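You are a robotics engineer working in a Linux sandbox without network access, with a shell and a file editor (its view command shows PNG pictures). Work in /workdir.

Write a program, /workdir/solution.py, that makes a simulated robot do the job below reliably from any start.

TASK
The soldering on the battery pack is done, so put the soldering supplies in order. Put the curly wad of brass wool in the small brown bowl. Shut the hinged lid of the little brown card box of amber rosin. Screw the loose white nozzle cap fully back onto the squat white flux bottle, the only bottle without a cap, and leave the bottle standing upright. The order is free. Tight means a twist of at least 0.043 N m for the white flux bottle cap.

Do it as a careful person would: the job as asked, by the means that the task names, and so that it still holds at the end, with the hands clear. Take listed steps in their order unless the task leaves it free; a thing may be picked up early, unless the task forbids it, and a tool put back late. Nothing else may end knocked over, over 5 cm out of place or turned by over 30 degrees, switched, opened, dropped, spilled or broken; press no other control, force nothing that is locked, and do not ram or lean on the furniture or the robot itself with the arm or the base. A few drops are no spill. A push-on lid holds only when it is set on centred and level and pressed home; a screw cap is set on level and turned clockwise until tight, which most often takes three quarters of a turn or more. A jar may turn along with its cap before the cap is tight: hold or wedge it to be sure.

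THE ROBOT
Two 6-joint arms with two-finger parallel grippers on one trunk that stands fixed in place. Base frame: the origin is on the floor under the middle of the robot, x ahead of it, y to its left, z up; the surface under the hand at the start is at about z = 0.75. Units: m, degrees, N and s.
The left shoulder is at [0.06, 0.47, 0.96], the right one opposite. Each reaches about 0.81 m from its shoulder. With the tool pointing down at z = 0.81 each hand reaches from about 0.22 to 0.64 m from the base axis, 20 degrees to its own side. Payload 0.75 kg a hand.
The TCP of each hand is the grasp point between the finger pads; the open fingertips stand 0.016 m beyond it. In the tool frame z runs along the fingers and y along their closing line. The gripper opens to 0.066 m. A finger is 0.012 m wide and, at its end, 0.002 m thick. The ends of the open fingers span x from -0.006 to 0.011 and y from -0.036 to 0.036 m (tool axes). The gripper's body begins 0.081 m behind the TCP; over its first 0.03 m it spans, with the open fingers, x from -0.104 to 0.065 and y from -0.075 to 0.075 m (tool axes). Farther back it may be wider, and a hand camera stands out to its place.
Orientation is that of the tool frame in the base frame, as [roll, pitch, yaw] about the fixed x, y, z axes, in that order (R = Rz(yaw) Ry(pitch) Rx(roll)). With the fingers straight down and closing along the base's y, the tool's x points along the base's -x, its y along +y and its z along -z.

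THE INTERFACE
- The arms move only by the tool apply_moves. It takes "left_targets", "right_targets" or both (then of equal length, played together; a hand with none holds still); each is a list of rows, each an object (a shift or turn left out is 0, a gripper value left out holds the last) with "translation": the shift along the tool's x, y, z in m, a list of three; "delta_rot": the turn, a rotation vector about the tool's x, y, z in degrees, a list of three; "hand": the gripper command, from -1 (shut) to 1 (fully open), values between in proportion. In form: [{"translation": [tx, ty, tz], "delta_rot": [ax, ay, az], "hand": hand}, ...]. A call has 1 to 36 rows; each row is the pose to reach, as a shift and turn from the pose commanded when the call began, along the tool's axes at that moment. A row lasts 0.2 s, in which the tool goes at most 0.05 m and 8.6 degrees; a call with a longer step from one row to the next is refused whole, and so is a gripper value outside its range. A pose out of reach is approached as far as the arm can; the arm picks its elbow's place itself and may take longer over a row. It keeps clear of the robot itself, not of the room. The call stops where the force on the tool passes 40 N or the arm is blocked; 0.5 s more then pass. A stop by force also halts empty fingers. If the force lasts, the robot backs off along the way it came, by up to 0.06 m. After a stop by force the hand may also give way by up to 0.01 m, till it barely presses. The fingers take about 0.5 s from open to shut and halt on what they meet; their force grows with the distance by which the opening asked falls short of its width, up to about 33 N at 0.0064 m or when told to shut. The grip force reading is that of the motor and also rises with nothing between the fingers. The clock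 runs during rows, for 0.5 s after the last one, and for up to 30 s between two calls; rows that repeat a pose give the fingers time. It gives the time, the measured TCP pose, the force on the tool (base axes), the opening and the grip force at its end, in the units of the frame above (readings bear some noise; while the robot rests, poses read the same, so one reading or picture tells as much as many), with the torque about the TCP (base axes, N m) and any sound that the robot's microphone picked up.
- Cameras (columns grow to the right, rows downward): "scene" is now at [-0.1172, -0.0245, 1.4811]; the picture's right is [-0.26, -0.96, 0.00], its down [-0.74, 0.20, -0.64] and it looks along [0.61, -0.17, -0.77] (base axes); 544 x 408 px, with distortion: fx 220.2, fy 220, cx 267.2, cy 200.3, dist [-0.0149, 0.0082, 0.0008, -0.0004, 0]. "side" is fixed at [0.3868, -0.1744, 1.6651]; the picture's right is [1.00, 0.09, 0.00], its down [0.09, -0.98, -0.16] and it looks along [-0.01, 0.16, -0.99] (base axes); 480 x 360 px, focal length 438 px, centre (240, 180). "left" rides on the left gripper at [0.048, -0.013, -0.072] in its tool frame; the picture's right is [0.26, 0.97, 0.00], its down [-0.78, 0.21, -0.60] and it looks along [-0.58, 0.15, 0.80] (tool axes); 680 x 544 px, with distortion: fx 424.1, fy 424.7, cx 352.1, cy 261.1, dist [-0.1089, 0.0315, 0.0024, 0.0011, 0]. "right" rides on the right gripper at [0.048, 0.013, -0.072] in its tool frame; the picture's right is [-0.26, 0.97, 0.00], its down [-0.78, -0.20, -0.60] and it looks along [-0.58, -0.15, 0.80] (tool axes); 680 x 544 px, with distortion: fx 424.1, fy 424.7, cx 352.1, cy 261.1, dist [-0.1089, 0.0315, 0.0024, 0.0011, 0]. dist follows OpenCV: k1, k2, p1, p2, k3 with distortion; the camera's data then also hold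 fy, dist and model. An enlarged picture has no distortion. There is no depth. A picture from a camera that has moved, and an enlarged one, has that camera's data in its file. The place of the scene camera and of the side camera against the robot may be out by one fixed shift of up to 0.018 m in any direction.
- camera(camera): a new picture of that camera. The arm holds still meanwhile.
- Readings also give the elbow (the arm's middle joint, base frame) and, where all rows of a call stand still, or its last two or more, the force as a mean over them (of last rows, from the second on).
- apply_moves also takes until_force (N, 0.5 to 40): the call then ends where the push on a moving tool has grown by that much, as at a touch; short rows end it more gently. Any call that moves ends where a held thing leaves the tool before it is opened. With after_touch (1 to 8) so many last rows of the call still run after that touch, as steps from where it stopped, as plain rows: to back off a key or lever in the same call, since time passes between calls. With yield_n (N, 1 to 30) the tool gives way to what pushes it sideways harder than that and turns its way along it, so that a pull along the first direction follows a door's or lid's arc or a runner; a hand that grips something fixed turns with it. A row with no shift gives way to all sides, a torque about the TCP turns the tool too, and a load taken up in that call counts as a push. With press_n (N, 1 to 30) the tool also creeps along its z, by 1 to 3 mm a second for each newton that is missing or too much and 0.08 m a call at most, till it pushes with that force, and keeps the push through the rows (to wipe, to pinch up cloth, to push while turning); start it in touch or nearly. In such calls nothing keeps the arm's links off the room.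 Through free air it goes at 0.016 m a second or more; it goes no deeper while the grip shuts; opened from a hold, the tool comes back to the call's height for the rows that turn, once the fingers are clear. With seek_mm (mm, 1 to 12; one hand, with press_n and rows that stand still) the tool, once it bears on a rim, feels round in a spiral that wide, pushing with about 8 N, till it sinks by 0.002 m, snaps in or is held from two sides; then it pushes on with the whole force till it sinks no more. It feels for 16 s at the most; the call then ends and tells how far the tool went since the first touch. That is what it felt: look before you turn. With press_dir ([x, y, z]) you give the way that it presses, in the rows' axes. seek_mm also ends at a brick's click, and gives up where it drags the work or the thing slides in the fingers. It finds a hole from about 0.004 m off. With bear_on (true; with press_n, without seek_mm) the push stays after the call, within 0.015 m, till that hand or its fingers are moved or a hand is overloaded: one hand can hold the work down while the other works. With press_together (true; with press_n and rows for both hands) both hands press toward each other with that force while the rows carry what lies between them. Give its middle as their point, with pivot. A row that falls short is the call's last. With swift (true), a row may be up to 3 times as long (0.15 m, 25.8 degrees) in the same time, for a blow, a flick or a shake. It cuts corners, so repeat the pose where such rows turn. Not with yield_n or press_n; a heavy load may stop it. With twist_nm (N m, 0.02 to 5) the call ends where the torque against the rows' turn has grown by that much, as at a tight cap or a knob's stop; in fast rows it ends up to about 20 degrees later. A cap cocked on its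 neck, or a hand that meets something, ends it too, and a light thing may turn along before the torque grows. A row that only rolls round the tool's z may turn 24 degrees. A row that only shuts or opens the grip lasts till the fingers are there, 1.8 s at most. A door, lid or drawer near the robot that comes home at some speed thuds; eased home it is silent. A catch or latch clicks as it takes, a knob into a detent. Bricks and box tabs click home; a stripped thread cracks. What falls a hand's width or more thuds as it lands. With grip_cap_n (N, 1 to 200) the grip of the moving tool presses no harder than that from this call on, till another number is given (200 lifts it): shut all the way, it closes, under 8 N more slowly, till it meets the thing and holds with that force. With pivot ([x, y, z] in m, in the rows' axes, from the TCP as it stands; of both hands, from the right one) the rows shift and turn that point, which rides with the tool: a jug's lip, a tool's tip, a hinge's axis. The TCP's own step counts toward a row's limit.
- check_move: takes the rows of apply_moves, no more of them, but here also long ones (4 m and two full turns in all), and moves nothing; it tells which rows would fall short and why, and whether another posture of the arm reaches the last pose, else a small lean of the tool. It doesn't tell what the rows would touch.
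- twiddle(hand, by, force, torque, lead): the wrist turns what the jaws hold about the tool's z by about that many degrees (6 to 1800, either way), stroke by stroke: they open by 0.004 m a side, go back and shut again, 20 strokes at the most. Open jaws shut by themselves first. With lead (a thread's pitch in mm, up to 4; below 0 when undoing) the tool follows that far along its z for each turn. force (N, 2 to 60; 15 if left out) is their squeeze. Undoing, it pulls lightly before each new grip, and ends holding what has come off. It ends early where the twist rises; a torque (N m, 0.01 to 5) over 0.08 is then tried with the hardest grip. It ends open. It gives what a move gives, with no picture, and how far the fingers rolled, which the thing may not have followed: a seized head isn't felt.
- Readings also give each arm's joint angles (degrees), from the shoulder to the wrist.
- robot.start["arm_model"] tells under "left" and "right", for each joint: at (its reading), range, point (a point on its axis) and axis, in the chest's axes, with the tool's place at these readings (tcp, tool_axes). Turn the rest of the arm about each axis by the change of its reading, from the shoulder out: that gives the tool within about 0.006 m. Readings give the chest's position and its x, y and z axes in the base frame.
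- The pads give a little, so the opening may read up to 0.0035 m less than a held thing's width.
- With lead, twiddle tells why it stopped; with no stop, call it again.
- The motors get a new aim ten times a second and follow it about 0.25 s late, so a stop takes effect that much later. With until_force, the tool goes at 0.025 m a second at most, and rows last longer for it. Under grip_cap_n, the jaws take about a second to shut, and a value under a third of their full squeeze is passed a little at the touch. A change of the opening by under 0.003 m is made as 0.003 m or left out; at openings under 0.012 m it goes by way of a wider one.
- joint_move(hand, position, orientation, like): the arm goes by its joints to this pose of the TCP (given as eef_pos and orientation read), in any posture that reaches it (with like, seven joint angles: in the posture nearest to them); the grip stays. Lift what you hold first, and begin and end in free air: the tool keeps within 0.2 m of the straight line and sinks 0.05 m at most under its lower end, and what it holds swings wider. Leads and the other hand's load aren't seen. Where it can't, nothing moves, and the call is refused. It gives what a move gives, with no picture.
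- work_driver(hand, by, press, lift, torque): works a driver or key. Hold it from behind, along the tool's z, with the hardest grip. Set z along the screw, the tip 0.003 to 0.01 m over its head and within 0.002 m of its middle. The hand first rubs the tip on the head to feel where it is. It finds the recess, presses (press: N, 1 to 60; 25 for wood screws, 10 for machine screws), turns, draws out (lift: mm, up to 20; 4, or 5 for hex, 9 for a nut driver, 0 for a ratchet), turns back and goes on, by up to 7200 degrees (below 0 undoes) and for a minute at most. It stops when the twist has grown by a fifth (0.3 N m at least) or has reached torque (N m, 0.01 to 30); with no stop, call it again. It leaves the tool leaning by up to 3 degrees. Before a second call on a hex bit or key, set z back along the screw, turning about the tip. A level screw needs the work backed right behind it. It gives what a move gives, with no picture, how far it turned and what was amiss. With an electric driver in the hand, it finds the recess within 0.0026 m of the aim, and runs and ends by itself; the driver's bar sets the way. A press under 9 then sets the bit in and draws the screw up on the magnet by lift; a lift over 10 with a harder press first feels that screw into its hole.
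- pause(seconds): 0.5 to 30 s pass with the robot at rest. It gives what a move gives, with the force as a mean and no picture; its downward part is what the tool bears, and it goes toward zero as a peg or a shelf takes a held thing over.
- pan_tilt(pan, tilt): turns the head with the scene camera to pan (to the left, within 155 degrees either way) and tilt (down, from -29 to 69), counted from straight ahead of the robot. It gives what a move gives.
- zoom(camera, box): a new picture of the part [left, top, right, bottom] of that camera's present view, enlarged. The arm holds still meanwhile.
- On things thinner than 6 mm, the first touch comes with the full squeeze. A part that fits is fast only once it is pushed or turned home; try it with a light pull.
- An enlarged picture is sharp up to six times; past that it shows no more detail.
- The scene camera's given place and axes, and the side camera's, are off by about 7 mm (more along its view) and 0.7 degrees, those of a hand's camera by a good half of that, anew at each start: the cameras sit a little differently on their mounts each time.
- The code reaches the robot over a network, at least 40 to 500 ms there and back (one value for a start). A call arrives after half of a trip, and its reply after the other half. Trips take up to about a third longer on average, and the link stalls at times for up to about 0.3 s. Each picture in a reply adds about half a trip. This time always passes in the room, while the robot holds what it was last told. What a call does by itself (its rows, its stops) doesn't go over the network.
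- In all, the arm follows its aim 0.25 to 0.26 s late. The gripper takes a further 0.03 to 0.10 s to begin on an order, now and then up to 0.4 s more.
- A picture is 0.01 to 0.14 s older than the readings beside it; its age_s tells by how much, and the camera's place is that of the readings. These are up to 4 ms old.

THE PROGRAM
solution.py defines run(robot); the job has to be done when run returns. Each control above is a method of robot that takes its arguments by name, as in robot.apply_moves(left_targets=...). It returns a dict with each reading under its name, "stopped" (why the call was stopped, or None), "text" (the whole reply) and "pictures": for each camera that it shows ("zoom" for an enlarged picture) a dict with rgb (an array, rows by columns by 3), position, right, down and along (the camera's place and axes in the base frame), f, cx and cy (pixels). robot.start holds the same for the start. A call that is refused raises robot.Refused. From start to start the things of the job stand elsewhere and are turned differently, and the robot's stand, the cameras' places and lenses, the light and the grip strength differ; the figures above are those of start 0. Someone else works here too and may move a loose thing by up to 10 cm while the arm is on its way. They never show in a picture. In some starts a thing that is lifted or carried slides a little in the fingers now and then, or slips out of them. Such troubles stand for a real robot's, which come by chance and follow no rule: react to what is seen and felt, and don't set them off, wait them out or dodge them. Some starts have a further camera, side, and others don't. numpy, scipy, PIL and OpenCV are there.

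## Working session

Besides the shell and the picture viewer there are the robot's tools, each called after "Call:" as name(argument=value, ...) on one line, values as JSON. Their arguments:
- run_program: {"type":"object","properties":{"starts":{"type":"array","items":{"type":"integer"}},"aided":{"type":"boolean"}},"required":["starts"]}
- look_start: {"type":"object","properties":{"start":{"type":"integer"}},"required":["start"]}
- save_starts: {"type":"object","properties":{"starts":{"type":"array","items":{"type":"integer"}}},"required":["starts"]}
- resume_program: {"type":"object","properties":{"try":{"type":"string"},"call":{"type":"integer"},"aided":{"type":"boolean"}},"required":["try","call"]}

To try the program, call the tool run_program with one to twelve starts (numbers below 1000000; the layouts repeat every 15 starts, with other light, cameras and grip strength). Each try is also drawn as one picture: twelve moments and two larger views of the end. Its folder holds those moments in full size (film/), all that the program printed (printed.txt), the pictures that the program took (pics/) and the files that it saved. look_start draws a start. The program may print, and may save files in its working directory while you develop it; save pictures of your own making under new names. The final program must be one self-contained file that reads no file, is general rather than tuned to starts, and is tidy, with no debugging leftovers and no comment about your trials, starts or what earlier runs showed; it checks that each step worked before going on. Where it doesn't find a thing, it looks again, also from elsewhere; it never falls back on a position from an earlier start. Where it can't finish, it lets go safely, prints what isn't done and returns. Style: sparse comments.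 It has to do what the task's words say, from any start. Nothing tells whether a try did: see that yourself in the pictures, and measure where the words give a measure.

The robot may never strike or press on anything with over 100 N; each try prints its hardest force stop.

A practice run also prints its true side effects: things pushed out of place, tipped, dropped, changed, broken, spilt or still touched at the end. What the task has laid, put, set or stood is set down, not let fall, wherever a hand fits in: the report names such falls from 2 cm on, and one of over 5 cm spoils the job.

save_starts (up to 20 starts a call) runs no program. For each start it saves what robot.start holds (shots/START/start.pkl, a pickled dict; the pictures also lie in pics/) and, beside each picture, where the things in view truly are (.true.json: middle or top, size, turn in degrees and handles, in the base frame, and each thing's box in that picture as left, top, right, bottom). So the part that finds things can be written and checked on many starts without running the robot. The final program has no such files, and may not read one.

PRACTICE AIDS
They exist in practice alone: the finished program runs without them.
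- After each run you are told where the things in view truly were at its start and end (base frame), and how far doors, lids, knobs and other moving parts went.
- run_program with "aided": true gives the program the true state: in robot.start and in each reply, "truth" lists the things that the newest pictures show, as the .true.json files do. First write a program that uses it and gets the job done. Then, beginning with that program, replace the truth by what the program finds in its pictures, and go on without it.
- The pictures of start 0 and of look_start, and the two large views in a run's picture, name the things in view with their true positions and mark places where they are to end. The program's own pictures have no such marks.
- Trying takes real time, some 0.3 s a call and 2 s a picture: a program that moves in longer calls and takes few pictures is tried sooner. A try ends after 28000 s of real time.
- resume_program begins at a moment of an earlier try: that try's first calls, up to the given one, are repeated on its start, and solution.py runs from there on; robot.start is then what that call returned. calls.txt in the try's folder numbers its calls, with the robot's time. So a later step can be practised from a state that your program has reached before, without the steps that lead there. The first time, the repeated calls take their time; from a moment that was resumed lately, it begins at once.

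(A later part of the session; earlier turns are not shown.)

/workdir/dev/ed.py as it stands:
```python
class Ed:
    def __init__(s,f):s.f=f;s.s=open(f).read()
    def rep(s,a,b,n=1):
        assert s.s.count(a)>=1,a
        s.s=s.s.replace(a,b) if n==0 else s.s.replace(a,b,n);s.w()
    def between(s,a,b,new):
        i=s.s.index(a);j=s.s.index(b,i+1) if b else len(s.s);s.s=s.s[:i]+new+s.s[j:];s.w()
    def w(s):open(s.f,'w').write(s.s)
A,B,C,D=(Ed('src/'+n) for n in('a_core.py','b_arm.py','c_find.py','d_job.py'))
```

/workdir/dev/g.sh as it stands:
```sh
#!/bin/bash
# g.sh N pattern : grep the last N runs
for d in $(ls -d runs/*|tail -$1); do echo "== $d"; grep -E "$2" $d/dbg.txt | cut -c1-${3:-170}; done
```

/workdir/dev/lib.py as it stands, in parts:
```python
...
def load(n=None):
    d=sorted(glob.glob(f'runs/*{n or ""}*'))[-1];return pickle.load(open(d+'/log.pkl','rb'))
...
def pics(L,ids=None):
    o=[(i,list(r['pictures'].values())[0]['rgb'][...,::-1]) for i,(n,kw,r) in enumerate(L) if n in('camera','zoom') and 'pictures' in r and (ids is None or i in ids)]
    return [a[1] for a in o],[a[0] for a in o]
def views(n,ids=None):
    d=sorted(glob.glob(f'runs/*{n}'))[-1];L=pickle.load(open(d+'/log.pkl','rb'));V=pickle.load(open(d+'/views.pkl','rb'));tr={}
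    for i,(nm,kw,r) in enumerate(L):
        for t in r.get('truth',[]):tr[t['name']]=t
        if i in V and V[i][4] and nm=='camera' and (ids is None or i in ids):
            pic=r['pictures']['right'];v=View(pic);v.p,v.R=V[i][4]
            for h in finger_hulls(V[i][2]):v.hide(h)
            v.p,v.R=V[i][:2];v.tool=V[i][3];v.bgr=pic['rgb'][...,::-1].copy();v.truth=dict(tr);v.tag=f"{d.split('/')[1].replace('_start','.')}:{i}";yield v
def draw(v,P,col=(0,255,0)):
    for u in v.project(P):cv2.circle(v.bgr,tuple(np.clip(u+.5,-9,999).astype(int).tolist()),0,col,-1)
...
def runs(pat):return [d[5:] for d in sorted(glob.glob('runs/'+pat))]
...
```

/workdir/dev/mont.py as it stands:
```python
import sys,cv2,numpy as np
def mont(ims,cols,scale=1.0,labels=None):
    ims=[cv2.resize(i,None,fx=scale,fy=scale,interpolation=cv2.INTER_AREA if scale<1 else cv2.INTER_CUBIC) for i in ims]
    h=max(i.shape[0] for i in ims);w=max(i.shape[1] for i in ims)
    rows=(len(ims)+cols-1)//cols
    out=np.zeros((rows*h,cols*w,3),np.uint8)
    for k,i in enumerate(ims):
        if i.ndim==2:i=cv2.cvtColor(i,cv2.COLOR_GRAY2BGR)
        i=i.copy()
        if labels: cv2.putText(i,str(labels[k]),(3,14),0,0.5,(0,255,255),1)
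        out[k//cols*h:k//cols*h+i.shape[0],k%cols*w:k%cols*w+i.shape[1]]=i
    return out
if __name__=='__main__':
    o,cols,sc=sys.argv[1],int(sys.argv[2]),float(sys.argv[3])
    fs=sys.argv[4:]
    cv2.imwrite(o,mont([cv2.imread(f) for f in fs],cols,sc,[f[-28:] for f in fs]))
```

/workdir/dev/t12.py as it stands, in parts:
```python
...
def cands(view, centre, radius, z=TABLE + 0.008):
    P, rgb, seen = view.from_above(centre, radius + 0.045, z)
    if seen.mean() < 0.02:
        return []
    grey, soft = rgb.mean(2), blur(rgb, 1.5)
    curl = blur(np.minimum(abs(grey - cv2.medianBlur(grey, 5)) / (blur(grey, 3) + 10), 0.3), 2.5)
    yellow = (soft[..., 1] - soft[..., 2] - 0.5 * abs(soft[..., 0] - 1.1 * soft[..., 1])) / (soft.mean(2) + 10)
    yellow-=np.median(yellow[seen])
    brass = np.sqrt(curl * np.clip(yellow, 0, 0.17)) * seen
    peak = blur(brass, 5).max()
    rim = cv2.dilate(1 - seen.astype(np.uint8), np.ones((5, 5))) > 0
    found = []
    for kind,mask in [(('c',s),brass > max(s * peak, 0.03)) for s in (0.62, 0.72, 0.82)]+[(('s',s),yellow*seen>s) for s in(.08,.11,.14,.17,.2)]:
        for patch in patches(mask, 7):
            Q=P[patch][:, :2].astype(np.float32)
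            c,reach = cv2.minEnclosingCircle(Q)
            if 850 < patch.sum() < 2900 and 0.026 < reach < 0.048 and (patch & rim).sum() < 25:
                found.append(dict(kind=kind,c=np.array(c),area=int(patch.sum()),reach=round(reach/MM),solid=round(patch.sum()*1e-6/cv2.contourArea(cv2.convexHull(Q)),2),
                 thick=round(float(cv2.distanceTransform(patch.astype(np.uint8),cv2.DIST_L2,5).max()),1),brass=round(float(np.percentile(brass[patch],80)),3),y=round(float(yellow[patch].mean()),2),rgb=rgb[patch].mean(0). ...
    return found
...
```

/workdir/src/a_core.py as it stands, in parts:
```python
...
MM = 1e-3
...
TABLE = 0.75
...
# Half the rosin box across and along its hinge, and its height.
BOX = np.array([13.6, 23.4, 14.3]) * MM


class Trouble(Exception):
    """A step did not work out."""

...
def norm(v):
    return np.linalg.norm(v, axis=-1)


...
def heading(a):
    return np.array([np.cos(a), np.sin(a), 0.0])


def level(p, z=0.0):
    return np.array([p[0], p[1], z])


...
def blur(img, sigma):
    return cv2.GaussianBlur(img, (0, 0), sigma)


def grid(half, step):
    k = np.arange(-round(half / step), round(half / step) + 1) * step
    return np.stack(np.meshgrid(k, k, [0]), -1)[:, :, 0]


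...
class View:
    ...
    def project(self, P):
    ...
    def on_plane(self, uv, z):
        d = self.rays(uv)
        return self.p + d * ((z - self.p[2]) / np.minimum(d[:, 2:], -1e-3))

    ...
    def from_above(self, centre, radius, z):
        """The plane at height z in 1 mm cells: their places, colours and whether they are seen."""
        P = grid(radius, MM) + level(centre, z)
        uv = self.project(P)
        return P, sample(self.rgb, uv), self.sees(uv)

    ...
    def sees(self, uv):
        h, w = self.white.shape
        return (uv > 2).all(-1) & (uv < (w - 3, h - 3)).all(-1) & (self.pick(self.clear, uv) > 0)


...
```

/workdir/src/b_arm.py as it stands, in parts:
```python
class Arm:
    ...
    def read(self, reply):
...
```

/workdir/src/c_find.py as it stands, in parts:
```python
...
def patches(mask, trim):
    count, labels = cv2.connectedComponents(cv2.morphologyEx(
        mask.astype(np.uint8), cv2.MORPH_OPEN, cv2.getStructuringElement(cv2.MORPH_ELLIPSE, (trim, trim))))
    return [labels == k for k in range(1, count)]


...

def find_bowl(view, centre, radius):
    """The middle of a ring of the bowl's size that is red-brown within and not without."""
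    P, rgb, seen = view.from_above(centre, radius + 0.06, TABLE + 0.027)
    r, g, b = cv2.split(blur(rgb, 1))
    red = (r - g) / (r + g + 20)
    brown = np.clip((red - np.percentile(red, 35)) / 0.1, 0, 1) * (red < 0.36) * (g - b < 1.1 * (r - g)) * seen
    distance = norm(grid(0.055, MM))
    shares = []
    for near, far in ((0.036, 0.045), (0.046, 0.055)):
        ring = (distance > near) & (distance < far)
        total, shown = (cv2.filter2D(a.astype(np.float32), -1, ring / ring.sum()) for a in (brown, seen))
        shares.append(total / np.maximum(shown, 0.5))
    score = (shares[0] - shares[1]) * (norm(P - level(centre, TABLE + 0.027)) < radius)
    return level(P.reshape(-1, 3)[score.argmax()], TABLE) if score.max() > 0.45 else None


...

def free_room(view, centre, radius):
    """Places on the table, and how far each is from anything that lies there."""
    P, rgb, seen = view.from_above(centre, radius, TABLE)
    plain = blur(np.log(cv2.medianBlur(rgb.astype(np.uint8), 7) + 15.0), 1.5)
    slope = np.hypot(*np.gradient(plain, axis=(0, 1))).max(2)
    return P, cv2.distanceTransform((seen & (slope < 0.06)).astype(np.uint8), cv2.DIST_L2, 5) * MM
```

```bash
cd /workdir; python3 - <<'E'
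s=open('dev/t12.py').read()
s=s.replace("found.append(dict(kind=kind,","edge=patch>cv2.erode(patch.astype(np.uint8),None);m=Q.mean(0);ax=np.linalg.eigh(np.cov(Q.T))[1][:,::-1]\n                found.append(dict(E=((P[edge][:,:2]-m)@ax),kind=kind,")
open('dev/t12.py','w').write(s)
E
python3 dev/t12.py; cat > dev/t13.py <<'E'
import pickle,numpy as np,collections
from itertools import product
from scipy.optimize import least_squares
np.set_printoptions(precision=1,suppress=True,linewidth=150)
R=pickle.load(open('/tmp/w2.pkl','rb'));norm=lambda v:np.linalg.norm(v,axis=-1)
W=np.array([(18.5, -29.5, 4.3), (20.5, -21.5, 7.5), (11, -14.5, 7.2), (0, -9.5, 10), (-10.5, -1, 12), (-15.5, 12.5, 12.7), (-13.5, 24.5, 9.3)])
def sd(W,Q):
    S=np.linspace(W[:-1],W[1:],5).reshape(-1,3);return (norm(Q[...,None,:]-S[:,:2])-S[:,2]).min(-1)
g=np.mgrid[-50:51,-50:51].reshape(2,-1).T;Q=g[sd(W,g)<2];ax=np.linalg.eigh(np.cov(Q.T))[1][:,::-1];W[:,:2]=(W[:,:2]-Q.mean(0))@ax
def mis(W,f):return min((sd(W,f['E']*1e3*s).std(),s) for s in product((1,-1),repeat=2))
G=collections.defaultdict(list)
for tag,vis,t,o in R:
    for f in o:
        near=np.linalg.norm(f['c']-t['centre'][:2])<.025
        G['ud' if near and t['tilt']>90 else 'bowl' if near and t['centre'][2]>.766 else 'ok' if near else 'false'].append((tag,f))
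Es=[f['E'][::3]*1e3*mis(W,f)[1] for _,f in G['ok'] if mis(W,f)[0]<1.6][::4]
W=least_squares(lambda w:np.r_[np.concatenate([(lambda d:d-d.mean())(sd(w.reshape(-1,3),E)) for E in Es]),3*(w-W.ravel())],W.ravel()).x.reshape(-1,3);W=(W*2).round()/2;print(W.tolist())
for k,v in G.items():
    b={}
    for t,f in v:
        m=mis(W,f)[0]
        if t not in b or m<b[t][0]:b[t]=(round(m,1),t,f['kind'],f['brass'],f['area'],f['reach'],(f['c']*1e3).round().tolist())
    L=sorted(b.values());print(k,len(L),np.percentile([a[0] for a in L],[0,5,50,80,95,100]))
    for a in (L[:6]+[a for a in L if a[3]>.09][:6] if k=='false' else L[-7:]):print('   ',*a)
E
python3 dev/t13.py
```

```text
497 48.80860424041748
[[-37.5, 0.5, 4.5], [-33.5, -6.0, 7.5], [-21.0, -3.0, 7.0], [-10.0, 4.0, 9.5], [4.5, 6.5, 11.5], [18.5, 1.0, 12.5], [24.5, -8.0, 10.5]]
false 226 [2.7 3.2 4.7 5.7 6.9 8.1]
    2.7 019.1:48 ('s', 0.11) 0.04 1381 38 [553.0, 80.0]
    2.7 019.5:15 ('s', 0.14) 0.04 1167 37 [549.0, 78.0]
    2.7 019.6:15 ('s', 0.11) 0.043 1383 39 [593.0, 81.0]
    2.8 020.14:12 ('s', 0.17) 0.043 1320 39 [597.0, 82.0]
    2.8 020.6:102 ('s', 0.11) 0.043 1400 38 [596.0, 77.0]
    3.0 020.12:29 ('s', 0.11) 0.043 1600 40 [540.0, 27.0]
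    3.7 020.9:16 ('s', 0.17) 0.096 1258 39 [459.0, 57.0]
    4.1 020.11:69 ('s', 0.17) 0.095 1166 34 [450.0, 49.0]
    4.2 019.8:191 ('s', 0.17) 0.107 1114 32 [416.0, 49.0]
    4.3 019.8:292 ('s', 0.17) 0.134 1047 28 [554.0, -291.0]
    4.3 020.11:80 ('s', 0.17) 0.096 1267 36 [450.0, 47.0]
    4.9 019.6:81 ('s', 0.17) 0.104 1360 26 [497.0, 68.0]
ok 65 [0.6 0.7 1.3 2.4 4.1 5. ]
    3.9 020.6:73 ('c', 0.82) 0.17 2007 47 [518.0, -30.0]
    4.0 020.6:243 ('c', 0.82) 0.159 1191 29 [414.0, -14.0]
    4.0 020.6:275 ('c', 0.82) 0.162 1185 29 [410.0, -19.0]
    4.1 020.6:245 ('c', 0.82) 0.162 1196 28 [413.0, -19.0]
    4.1 020.6:273 ('c', 0.82) 0.162 1177 29 [411.0, -17.0]
    4.9 020.6:241 ('s', 0.14) 0.155 1687 31 [414.0, -11.0]
    5.0 020.6:271 ('s', 0.14) 0.151 1940 34 [418.0, -7.0]
bowl 49 [1.  1.1 1.9 2.7 3.6 4. ]
    3.0 019.8:160 ('c', 0.82) 0.153 858 29 [551.0, -291.0]
    3.2 019.8:139 ('s', 0.08) 0.142 2040 44 [550.0, -278.0]
    3.3 019.3:103 ('s', 0.17) 0.143 1738 40 [556.0, -252.0]
    3.6 019.3:124 ('s', 0.17) 0.15 1712 41 [569.0, -247.0]
    3.6 020.11:48 ('c', 0.72) 0.141 2285 44 [551.0, -326.0]
    3.8 020.11:84 ('s', 0.17) 0.144 1394 33 [554.0, -332.0]
    4.0 020.13:167 ('s', 0.17) 0.116 1215 35 [586.0, -199.0]
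ud 16 [1.5 1.6 1.9 3.  4.3 4.3]
    2.6 020.6:109 ('s', 0.11) 0.114 1616 39 [456.0, 25.0]
    2.9 020.6:102n ('s', 0.11) 0.115 1174 37 [458.0, 27.0]
    2.9 020.6:84n ('c', 0.62) 0.128 1011 37 [449.0, 16.0]
    3.0 020.6:84 ('c', 0.62) 0.142 1057 37 [448.0, 14.0]
    3.9 020.6:102 ('c', 0.62) 0.131 1043 41 [455.0, 22.0]
    4.3 020.6:92 ('c', 0.62) 0.144 975 38 [446.0, 15.0]
    4.3 020.6:92n ('c', 0.62) 0.121 908 37 [445.0, 14.0]
```

```bash
cd /workdir; python3 - <<'E'
exec(open('dev/ed.py').read())
A.rep('''BOX = np.array([13.6, 23.4, 14.3]) * MM
''','''BOX = np.array([13.6, 23.4, 14.3]) * MM
# The wool from above as a chain of discs (x, y, radius), along and across its length.
WOOL = np.array([(-37.5, 0.5, 4.5), (-33.5, -6, 7.5), (-21, -3, 7), (-10, 4, 9.5), (4.5, 6.5, 11.5),
                 (18.5, 1, 12.5), (24.5, -8, 10.5)]) * MM
''')
C.between('def find_bowl','def free_room','''def brassiness(rgb, seen):
    """How yellow each cell is, and how much it is both yellow and finely curled."""
    grey, soft = rgb.mean(2), blur(rgb, 1.5)
    curl = blur(np.minimum(abs(grey - cv2.medianBlur(grey, 5)) / (blur(grey, 3) + 10), 0.3), 2.5)
    yellow = (soft[..., 1] - soft[..., 2] - 0.5 * abs(soft[..., 0] - 1.1 * soft[..., 1])) / (soft.mean(2) + 10)
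    yellow = (yellow - np.median(yellow[seen])) * seen
    return yellow, np.sqrt(curl * np.clip(yellow, 0, 0.17))


def find_bowl(view, centre, radius):
    """The middle of a ring of the bowl's size that is red-brown within and not without."""
    P, rgb, seen = view.from_above(centre, radius + 0.06, TABLE + 0.027)
    if not seen.any():
        return None
    r, g, b = cv2.split(blur(rgb, 1))
    red = (r - g) / (r + g + 20)
    brown = np.clip((red - np.percentile(red[seen], 30)) / 0.1, 0, 1) * (red < 0.36) * (g - b < 1.1 * (r - g))
    seen &= (brown > 0.5) | (blur(brassiness(rgb, seen)[1], 2) < 0.09)
    distance = norm(grid(0.055, MM))
    shares = []
    for near, far in ((0.036, 0.045), (0.046, 0.055)):
        ring = (distance > near) & (distance < far)
        total, shown = (cv2.filter2D(a.astype(np.float32), -1, ring / ring.sum()) for a in (brown * seen, seen))
        shares.append(total / np.maximum(shown, FLOOR))
    score = (shares[0] - shares[1]) * (norm(P - level(centre, TABLE + 0.027)) < radius)
    dbg('bowl', float(score.max()), P.reshape(-1, 3)[score.argmax()])
    return level(P.reshape(-1, 3)[score.argmax()], TABLE) if score.max() > 0.45 else None


def unlike_wool(P, patch):
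    """How unevenly the patch's edge follows the outline of the wool, either side up."""
    middle, axes = P[patch][:, :2].mean(0), np.linalg.eigh(np.cov(P[patch][:, :2].T))[1][:, ::-1]
    edge = (P[patch > cv2.erode(patch.astype(np.uint8), None)][:, None, :2] - middle) @ axes
    discs = np.linspace(WOOL[:-1], WOOL[1:], 5).reshape(-1, 3)
    return min((norm(edge * flip - discs[:, :2]) - discs[:, 2]).min(1).std() for flip in product((1, -1), repeat=2))


def find_wool(view, centre, radius, z=TABLE + 0.008):
    """The points that the wool covers."""
    P, rgb, seen = view.from_above(centre, radius + 0.045, z)
    if not seen.any():
        return None
    yellow, brass = brassiness(rgb, seen)
    masks = [brass > max(share * blur(brass, 5).max(), 0.03) for share in (0.62, 0.72, 0.82)]
    masks += [yellow > least for least in (0.08, 0.11, 0.14, 0.17, 0.2)]
    rim = cv2.dilate(1 - seen.astype(np.uint8), np.ones((5, 5)), borderValue=1) > 0
    best, points = 0.045, None
    for patch in (patch for mask in masks for patch in patches(mask, 7)):
        if 850 < patch.sum() < 2900 and (patch & rim).sum() < 25:
            score = np.percentile(brass[patch], 80) - 20 * unlike_wool(P, patch)
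            if score > best:
                best, points = score, P[patch]
    dbg('wool', float(best * 10))
    return points


''')
E
cat > dev/t14.py <<'E'
exec(open('dev/lib.py').read())
from multiprocessing import Pool
cv2.setNumThreads(1)
FLOOR=float(sys.argv[1])
def dbg(*a):
    global D;D=a
def job(r):
    global D
    out=[]
    for v in views(r):
        t=v.truth.get('brown scrap bowl');w=v.truth.get('brass wool wad')
        if not t or not w:continue
        c=np.array(t['centre']);vis=v.sees(v.project(grid(.03,5*MM)+c)).mean();held=w['centre'][2]>.79 and w['centre'][2]<.83
        if v.p[2]<.9 and not held:continue
        cc=v.on_plane([(340,260)],TABLE)[0] if vis<.1 else c+(.01,.01,0)
        if norm(cc-(.52,-.08,.75))>.3:continue
        for rad in (.03,.13) if held else (.22,):
            D=None;find_bowl(v,cc,rad)
            if D:out.append((round(D[1],2),v.tag,rad,held,round(float(vis),1),((D[2]-c)[:2]/MM).round().tolist(),v.bgr if rad==.03 else None))
            if D and rad==.03:draw(v,D[2]+.045*np.array([heading(a) for a in np.arange(0,6.3,.01)]))
    return out
R=sum(Pool().map(job,runs('02*')+runs('019*'),1),[])
ok=lambda a:norm(a[5])<22
print('held');[print(*a[:6]) for a in R if a[3] and (a[2]<.1 or not ok(a))]
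print('far ok',sorted(a[:2] for a in R if not a[3] and ok(a) and a[4]>.8)[:6]);print('false',sorted([a[:2]+a[4:6] for a in R if not ok(a)])[::-1][:8])
H=[a for a in R if a[6] is not None][:20];cv2.imwrite('view/a.png',mont([a[6] for a in H],4,.5,[a[1] for a in H]))
E
python3 dev/t14.py 0.35
```

```text
held
0.76 020.10:43 0.03 True 0.9 [0.0, -2.0]
0.89 020.11:35 0.03 True 0.8 [-9.0, 1.0]
0.89 020.12:38 0.03 True 0.7 [-7.0, -3.0]
0.83 020.13:63 0.03 True 0.7 [-6.0, 2.0]
0.83 020.13:66 0.03 True 0.8 [-5.0, 2.0]
0.86 020.14:35 0.03 True 0.9 [-8.0, 0.0]
0.88 020.6:44 0.03 True 0.7 [-4.0, -1.0]
0.82 020.9:49 0.03 True 0.9 [-3.0, -1.0]
0.84 020.9:52 0.03 True 0.9 [-3.0, -1.0]
0.78 019.1:28 0.03 True 0.8 [2.0, -7.0]
0.74 019.1:31 0.03 True 0.7 [2.0, -7.0]
0.78 019.3:26 0.03 True 0.9 [-5.0, 2.0]
0.83 019.3:29 0.03 True 0.9 [-5.0, 2.0]
0.88 019.5:28 0.03 True 0.9 [2.0, -4.0]
0.86 019.5:31 0.03 True 0.9 [1.0, -5.0]
0.54 019.6:43 0.03 True 0.4 [13.0, 0.0]
0.88 019.8:25 0.03 True 0.8 [2.0, -1.0]
0.88 019.8:28 0.03 True 0.8 [2.0, -1.0]
far ok [(0.42, '020.10:205'), (0.48, '019.3:96'), (0.51, '019.1:63'), (0.51, '019.3:76'), (0.53, '019.6:101'), (0.54, '020.13:167')]
false [(0.79, '020.12:16', 0.3, [25.0, 2.0]), (0.76, '019.3:66', 0.5, [-17.0, 17.0]), (0.66, '019.3:103', 0.9, [0.0, -38.0]), (0.53, '020.12:69', 0.0, [23.0, 316.0]), (0.53, '020.12:223', 0.7, [-29.0, -5.0]), (0.52, '019.5:154', 0.0, [93.0, 198.0]), (0.51, '019.1:52', 0.0, [43.0, 408.0]), (0.51, '019.1:44', 0.0, [43.0, 406.0])]
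```

View /workdir/view/a.png

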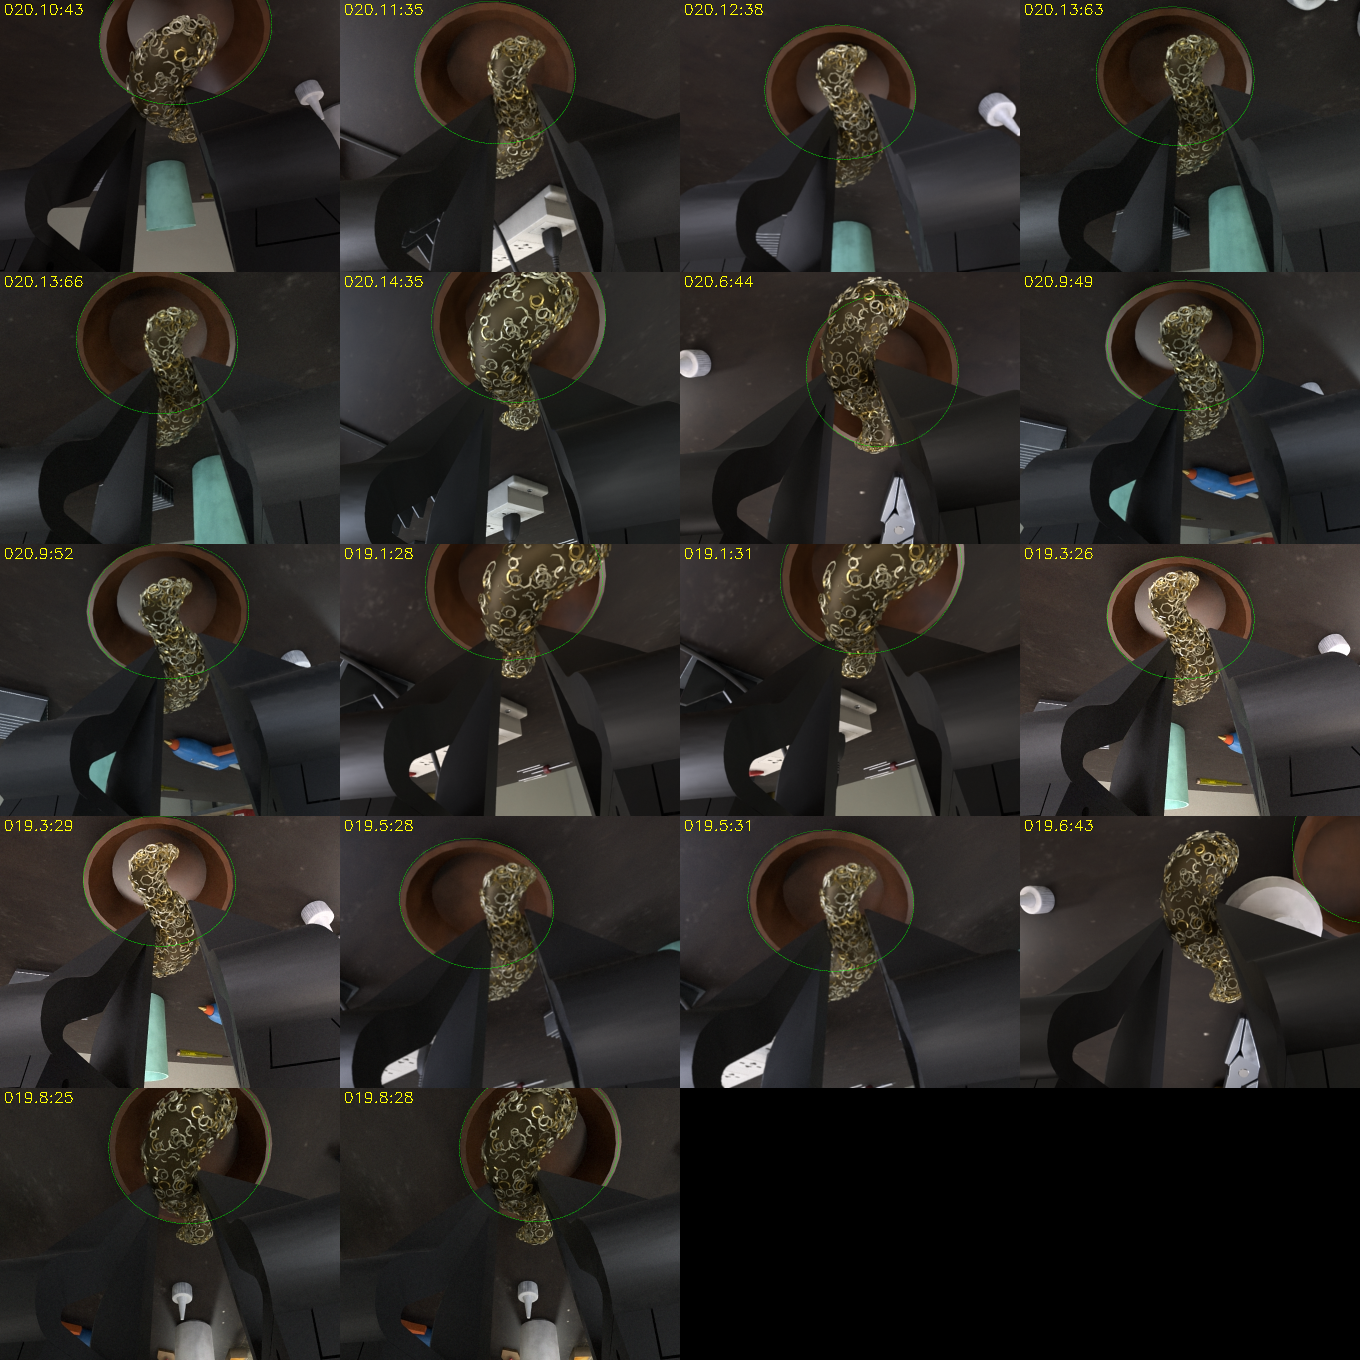

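```bash
cd /workdir; python3 dev/t14.py 0.6 | tail -2; grep -E "^\[(13[0-9]|14[0-9]|15[0-5])\]" runs/020_start12/dbg.txt | grep -vE "body|best" | cut -c1-200; echo; grep -E "^\[(12[5-9]|13[0-9]|14[0-3]|15[5-9]|16[0-5])\]" runs/020_start13/dbg.txt | grep -vE "body|best" | cut -c1-200; dev/g.sh 12 'hold' 120 | awk '{print}' | cut -c1-110 | head -70
```

```text
far ok [(0.42, '020.10:205'), (0.48, '019.3:96'), (0.51, '019.1:63'), (0.51, '019.3:76'), (0.53, '019.6:101'), (0.54, '020.13:167')]
false [(0.54, '020.12:16', 0.3, [24.0, 3.0]), (0.51, '019.3:257', 0.8, [5.0, -47.0]), (0.46, '019.3:66', 0.5, [-17.0, 19.0]), (0.41, '020.13:255', 0.7, [-33.0, 6.0]), (0.39, '019.3:90', 0.3, [-10.0, -59.0]), (0.36, '020.12:69', 0.0, [22.0, 316.0]), (0.35, '019.6:98', 0.0, [35.0, 441.0]), (0.35, '019.6:81', 0.0, [35.0, 436.0])]
[130] sight cap 0.03 [ 506.75 -202.96  750.04] [-0.03 -0.34] [[0.51, -0.201, 0.768], -92.0, 0]
[132] clasp p [ 508.26 -199.82  770.94] q5 -90.32 lead [-0.01 -1.75 -0.03  0.    0.03 -0.11] F [8.6, 5.2, 0.9] Mz 0.01 w 0.0205 11.4 
[137] hold [-0.37 -1.75 26.98] [ -5.05   0.21 -57.07] 0.42 [[0.481, -0.112, 0.852], -10.0, 1]
[137] TROUBLE the cap has slipped
[138] letgo p [ 477.04 -114.22  854.36] q5 -162.42 lead [ 0.07  0.02 -1.45 -0.03  0.23 -0.12] F [-16.2, -14.2, 2.0] Mz 0. w 0.0201 29.1 
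[141] hold [ 1.58  0.08 21.18] [  0.64  -0.4  -57.29] 0.98 [[0.513, -0.199, 0.784], -20.0, 1]
[142] down p [ 506.4  -202.49  770.92] q5 -162.23 lead [ 0.07 -0.2  -0.14 -0.22 -0.16  0.2 ] F [7.2, 2.3, 7.7] Mz -0.04 w 0.0201 28.9 
[148] STEP cap_bottle
[148] saved
[152] sight cap 0.22 [ 506.02 -202.98  750.22] [-2.26 -1.08] [[0.513, -0.2, 0.768], -19.0, 0]
[152] sight bottle 0.22 [ 447.69 -124.45  749.8 ] [-60.58  77.45] [[0.452, -0.121, 0.785], -4.0, 0]
[155] sight cap 0.03 [ 509.07 -202.46  750.03] [3.06 0.52] [[0.513, -0.2, 0.768], -19.0, 0]

[125] sight bottle 0.03 [558.78 -58.04 749.94] [0.06 0.2 ] [[0.567, -0.058, 0.785], 58.0, 0]
[127] clasp p [555.86 -61.12 796.84] q5 -1.71 lead [ 0.01 -1.68 -0.32  0.18 -0.15  0.02] F [7.0, 5.1, 0.7] Mz -0.01 w 0.0476 11.6 
[130] hold [22.49  2.19 41.42] [-26.72   1.55 -50.66] 0.19 [[0.454, -0.12, 0.785], 40.0, 0]
[130] TROUBLE the bottle has slipped
[131] letgo p [ 440.41 -123.15  810.83] q5 68.36 lead [-0.01 -0.37  0.18  0.59  0.04 -0.14] F [5.0, 5.6, 7.1] Mz -0.24 w 0.0472 12.8 
[134] hold [19.42  0.11 44.43] [-33.23  -1.67 -46.64] 0.26 [[0.569, -0.055, 0.785], 37.0, 0]
[137] STEP cap_bottle
[137] saved
[140] sight cap 0.22 [ 528.97 -115.62  750.49] [-3.14 -3.76] [[0.54, -0.115, 0.768], -90.0, 0]
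[140] sight bottle 0.22 [557.46 -55.78 750.11] [25.35 56.08] [[0.57, -0.055, 0.785], 37.0, 0]
[143] spot [ 438.94 -120.33  750.  ] 76.0
[156] TROUBLE the arm stopped: stopped in row 12 (right hand): the held thing left the tool; the commanded pose is now the measured one
[157] letgo p [ 434.93 -118.71  812.18] q5 68.91 lead [ 0.01  0.    0.    0.05 -0.1   0.13] F [-0.1, -1.2, -0.3] Mz 0.08 w 0.0 19.5 
[160] STEP cap_bottle
[160] saved
[164] sight cap 0.22 [ 528.53 -115.92  750.5 ] [-0.43 -0.29] [[0.54, -0.115, 0.768], -90.0, 0]
[164] sight bottle 0.22 [ 461.71 -105.66  750.23] [-67.26   9.97] [[0.473, -0.103, 0.785], 48.0, 0]
== runs/019_start1
[75] hold [17.65 -0.17 40.37] [-29.89   0.21 -48.88] 0.82 [[0.438, -0.127, 0.798], 143.0, 1]
[95] hold [ 0.94 -0.   17.1 ] [-11.    -0.   -56.23] 0.98 [[0.496, -0.199, 0.78], -94.0, 0]
[114] hold [ 0.46 -0.05 19.77] [  0.31  -0.15 -57.29] 0.8 [[0.473, -0.115, 0.851], -23.0, 0]
[128] hold [ 0.42 -0.08 19.89] [  0.24  -0.14 -57.3 ] 0.75 [[0.473, -0.115, 0.851], -22.0, 0]
[139] hold [ 0.41 -0.1  19.89] [  0.29  -0.08 -57.29] 0.76 [[0.472, -0.115, 0.85], -23.0, 0]
[150] hold [ 0.58 -0.14 21.94] [  0.93   0.3  -57.29] 0.72 [[0.472, -0.115, 0.849], -26.0, 1]
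[165] hold [ 0.44 -0.18 22.35] [  0.67   0.23 -57.29] 0.71 [[0.473, -0.114, 0.851], -26.0, 0]
== runs/019_start3
[146] hold [16.22  0.   41.38] [-28.82  -0.05 -49.52] 0.86 [[0.446, -0.124, 0.797], 152.0, 1]
[168] hold [ 2.    0.07 20.27] [-11.89  -0.18 -56.05] 0.96 [[0.514, -0.205, 0.782], -141.0, 1]
[188] hold [ 0.06 -0.05 20.61] [  0.43  -0.26 -57.29] 0.74 [[0.481, -0.112, 0.851], -90.0, 0]
[201] hold [ 0.   -0.07 20.77] [  0.32  -0.27 -57.29] 0.74 [[0.48, -0.113, 0.851], -89.0, 0]
== runs/019_start5
[164] hold [10.35  0.07 44.86] [-17.29   0.02 -54.63] 0.9 [[0.433, -0.122, 0.795], 90.0, 0]
[185] hold [ 2.5   0.08 19.58] [-11.5    0.12 -56.13] 0.99 [[0.493, -0.19, 0.78], -94.0, 0]
[205] hold [ 1.26 -0.04 20.74] [  0.21  -0.63 -57.29] 0.77 [[0.466, -0.107, 0.853], -14.0, 1]
[223] hold [ 1.23 -0.06 20.85] [  0.14  -0.61 -57.29] 0.76 [[0.466, -0.108, 0.852], -14.0, 0]
== runs/019_start6
[119] hold [ 2.65 -0.42 47.32] [  0.15   0.78 -57.29] 0.87 [[0.469, -0.153, 0.798], 103.0, 0]
[139] hold [ 4.67  0.03 20.91] [-21.43   0.28 -53.13] 0.99 [[0.523, -0.223, 0.779], -80.0, 1]
[158] hold [ 0.95 -0.05 19.86] [ -0.09  -0.34 -57.29] 0.84 [[0.505, -0.138, 0.852], 0.0, 1]
[170] hold [ 0.8  -0.13 20.29] [ -0.44  -0.36 -57.29] 0.72 [[0.501, -0.141, 0.851], 0.0, 0]
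[181] hold [ 0.74 -0.14 20.43] [ -0.51  -0.36 -57.29] 0.75 [[0.503, -0.141, 0.851], 0.0, 0]
[194] hold [ 0.7  -0.15 20.47] [ -0.51  -0.34 -57.29] 0.77 [[0.503, -0.141, 0.852], 0.0, 0]
[212] hold [ 0.72 -0.15 20.51] [ -0.56  -0.34 -57.29] 0.7 [[0.502, -0.141, 0.851], 0.0, 0]
== runs/019_start8
[304] hold [15.81 -0.18 43.7 ] [-23.81   0.22 -52.11] 0.9 [[0.431, -0.116, 0.794], 178.0, 0]
[327] hold [ 0.92  0.03 17.35] [-11.88  -0.25 -56.05] 0.98 [[0.491, -0.187, 0.779], -93.0, 0]
[347] hold [ 0.04  0.08 20.9 ] [ -0.    -1.   -57.29] 0.82 [[0.466, -0.102, 0.851], -13.0, 1]
== runs/020_start10
[110] hold [23.36 -0.23 38.4 ] [-38.05   0.49 -42.83] 0.76 [[0.429, -0.11, 0.798], 172.0, 1]
[132] hold [ 4.52  0.14 19.89] [-21.74  -0.13 -53.01] 0.99 [[0.521, -0.117, 0.778], -77.0, 0]
[151] hold [ 1.48 -0.09 18.47] [ -0.08   0.14 -57.3 ] 0.86 [[0.462, -0.093, 0.852], 15.0, 1]
== runs/020_start11
[99] hold [25.62 -0.12 41.35] [-38.29   0.37 -42.62] 0.7 [[0.479, -0.152, 0.798], -133.0, 1]
[119] hold [ 3.46  0.06 18.59] [-21.71   0.03 -53.02] 0.98 [[0.536, -0.224, 0.78], -96.0, 1]
[138] hold [ 0.08 -0.08 19.02] [ -0.19  -0.33 -57.29] 0.74 [[0.513, -0.14, 0.852], -16.0, 1]
== runs/020_start12
[96] hold [ 9.33  0.05 46.29] [-11.13   0.13 -56.2 ] 0.93 [[0.449, -0.126, 0.79], -4.0, 1]
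[118] hold [ 3.52  0.03 19.58] [ -6.47  -0.02 -56.93] 0.98 [[0.508, -0.203, 0.775], -92.0, 0]
[137] hold [-0.37 -1.75 26.98] [ -5.05   0.21 -57.07] 0.42 [[0.481, -0.112, 0.852], -10.0, 1]
[141] hold [ 1.58  0.08 21.18] [  0.64  -0.4  -57.29] 0.98 [[0.513, -0.199, 0.784], -20.0, 1]
[166] hold [ 0.65 -0.18 18.85] [  0.15   0.01 -57.3 ] 0.75 [[0.484, -0.108, 0.852], 61.0, 1]
== runs/020_start13
[130] hold [22.49  2.19 41.42] [-26.72   1.55 -50.66] 0.19 [[0.454, -0.12, 0.785], 40.0, 0]
[134] hold [19.42  0.11 44.43] [-33.23  -1.67 -46.64] 0.26 [[0.569, -0.055, 0.785], 37.0, 0]
[181] hold [-1.29  0.03 19.91] [ 12.49  -0.82 -55.91] 0.96 [[0.502, -0.19, 0.777], -94.0, 1]
[200] hold [-1.29 -0.15 22.54] [  2.33   0.57 -57.25] 0.74 [[0.501, -0.091, 0.848], -58.0, 2]
== runs/020_start14
[102] hold [21.11 -0.1  40.07] [-33.27   0.08 -46.64] 0.92 [[0.467, -0.148, 0.796], 157.0, 0]
[123] hold [ 3.26  0.02 20.  ] [-20.65   0.48 -53.44] 0.99 [[0.557, -0.178, 0.777], -78.0, 0]
[142] hold [ 0.89 -0.15 20.82] [ -0.18   0.26 -57.29] 0.82 [[0.505, -0.137, 0.853], 15.0, 1]
== runs/020_start6
[199] hold [20.2  -0.05 40.07] [-34.18   0.05 -45.98] 0.88 [[0.473, -0.152, 0.799], 63.0, 1]
[219] hold [ 3.52 -0.01 19.56] [-21.64   0.34 -53.05] 0.98 [[0.515, -0.227, 0.786], -96.0, 0]
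[239] hold [-0.33 -0.09 18.99] [  0.32  -0.02 -57.29] 0.82 [[0.505, -0.14, 0.852], -46.0, 0]
== runs/020_start9
[102] hold [23.69 -0.14 43.9 ] [-34.29   0.   -45.9 ] 0.89 [[0.458, -0.136, 0.799], -141.0, 1]
[124] hold [ 5.36 -0.   20.29] [-22.09   0.2  -52.87] 0.98 [[0.513, -0.21, 0.779], -34.0, 1]
[143] hold [ 1.34 -0.15 22.67] [  0.52   0.23 -57.29] 0.66 [[0.489, -0.126, 0.848], 47.0, 1]
```

```bash
cd /workdir; python3 - <<'E'
exec(open('dev/lib.py').read())
a,i=pics(load('020_start12'),[137]);b,j=pics(load('020_start13'),[130])
cv2.imwrite('view/a.png',mont(a+b,2,.9,i+j))
E
```

```text
(no output)
```

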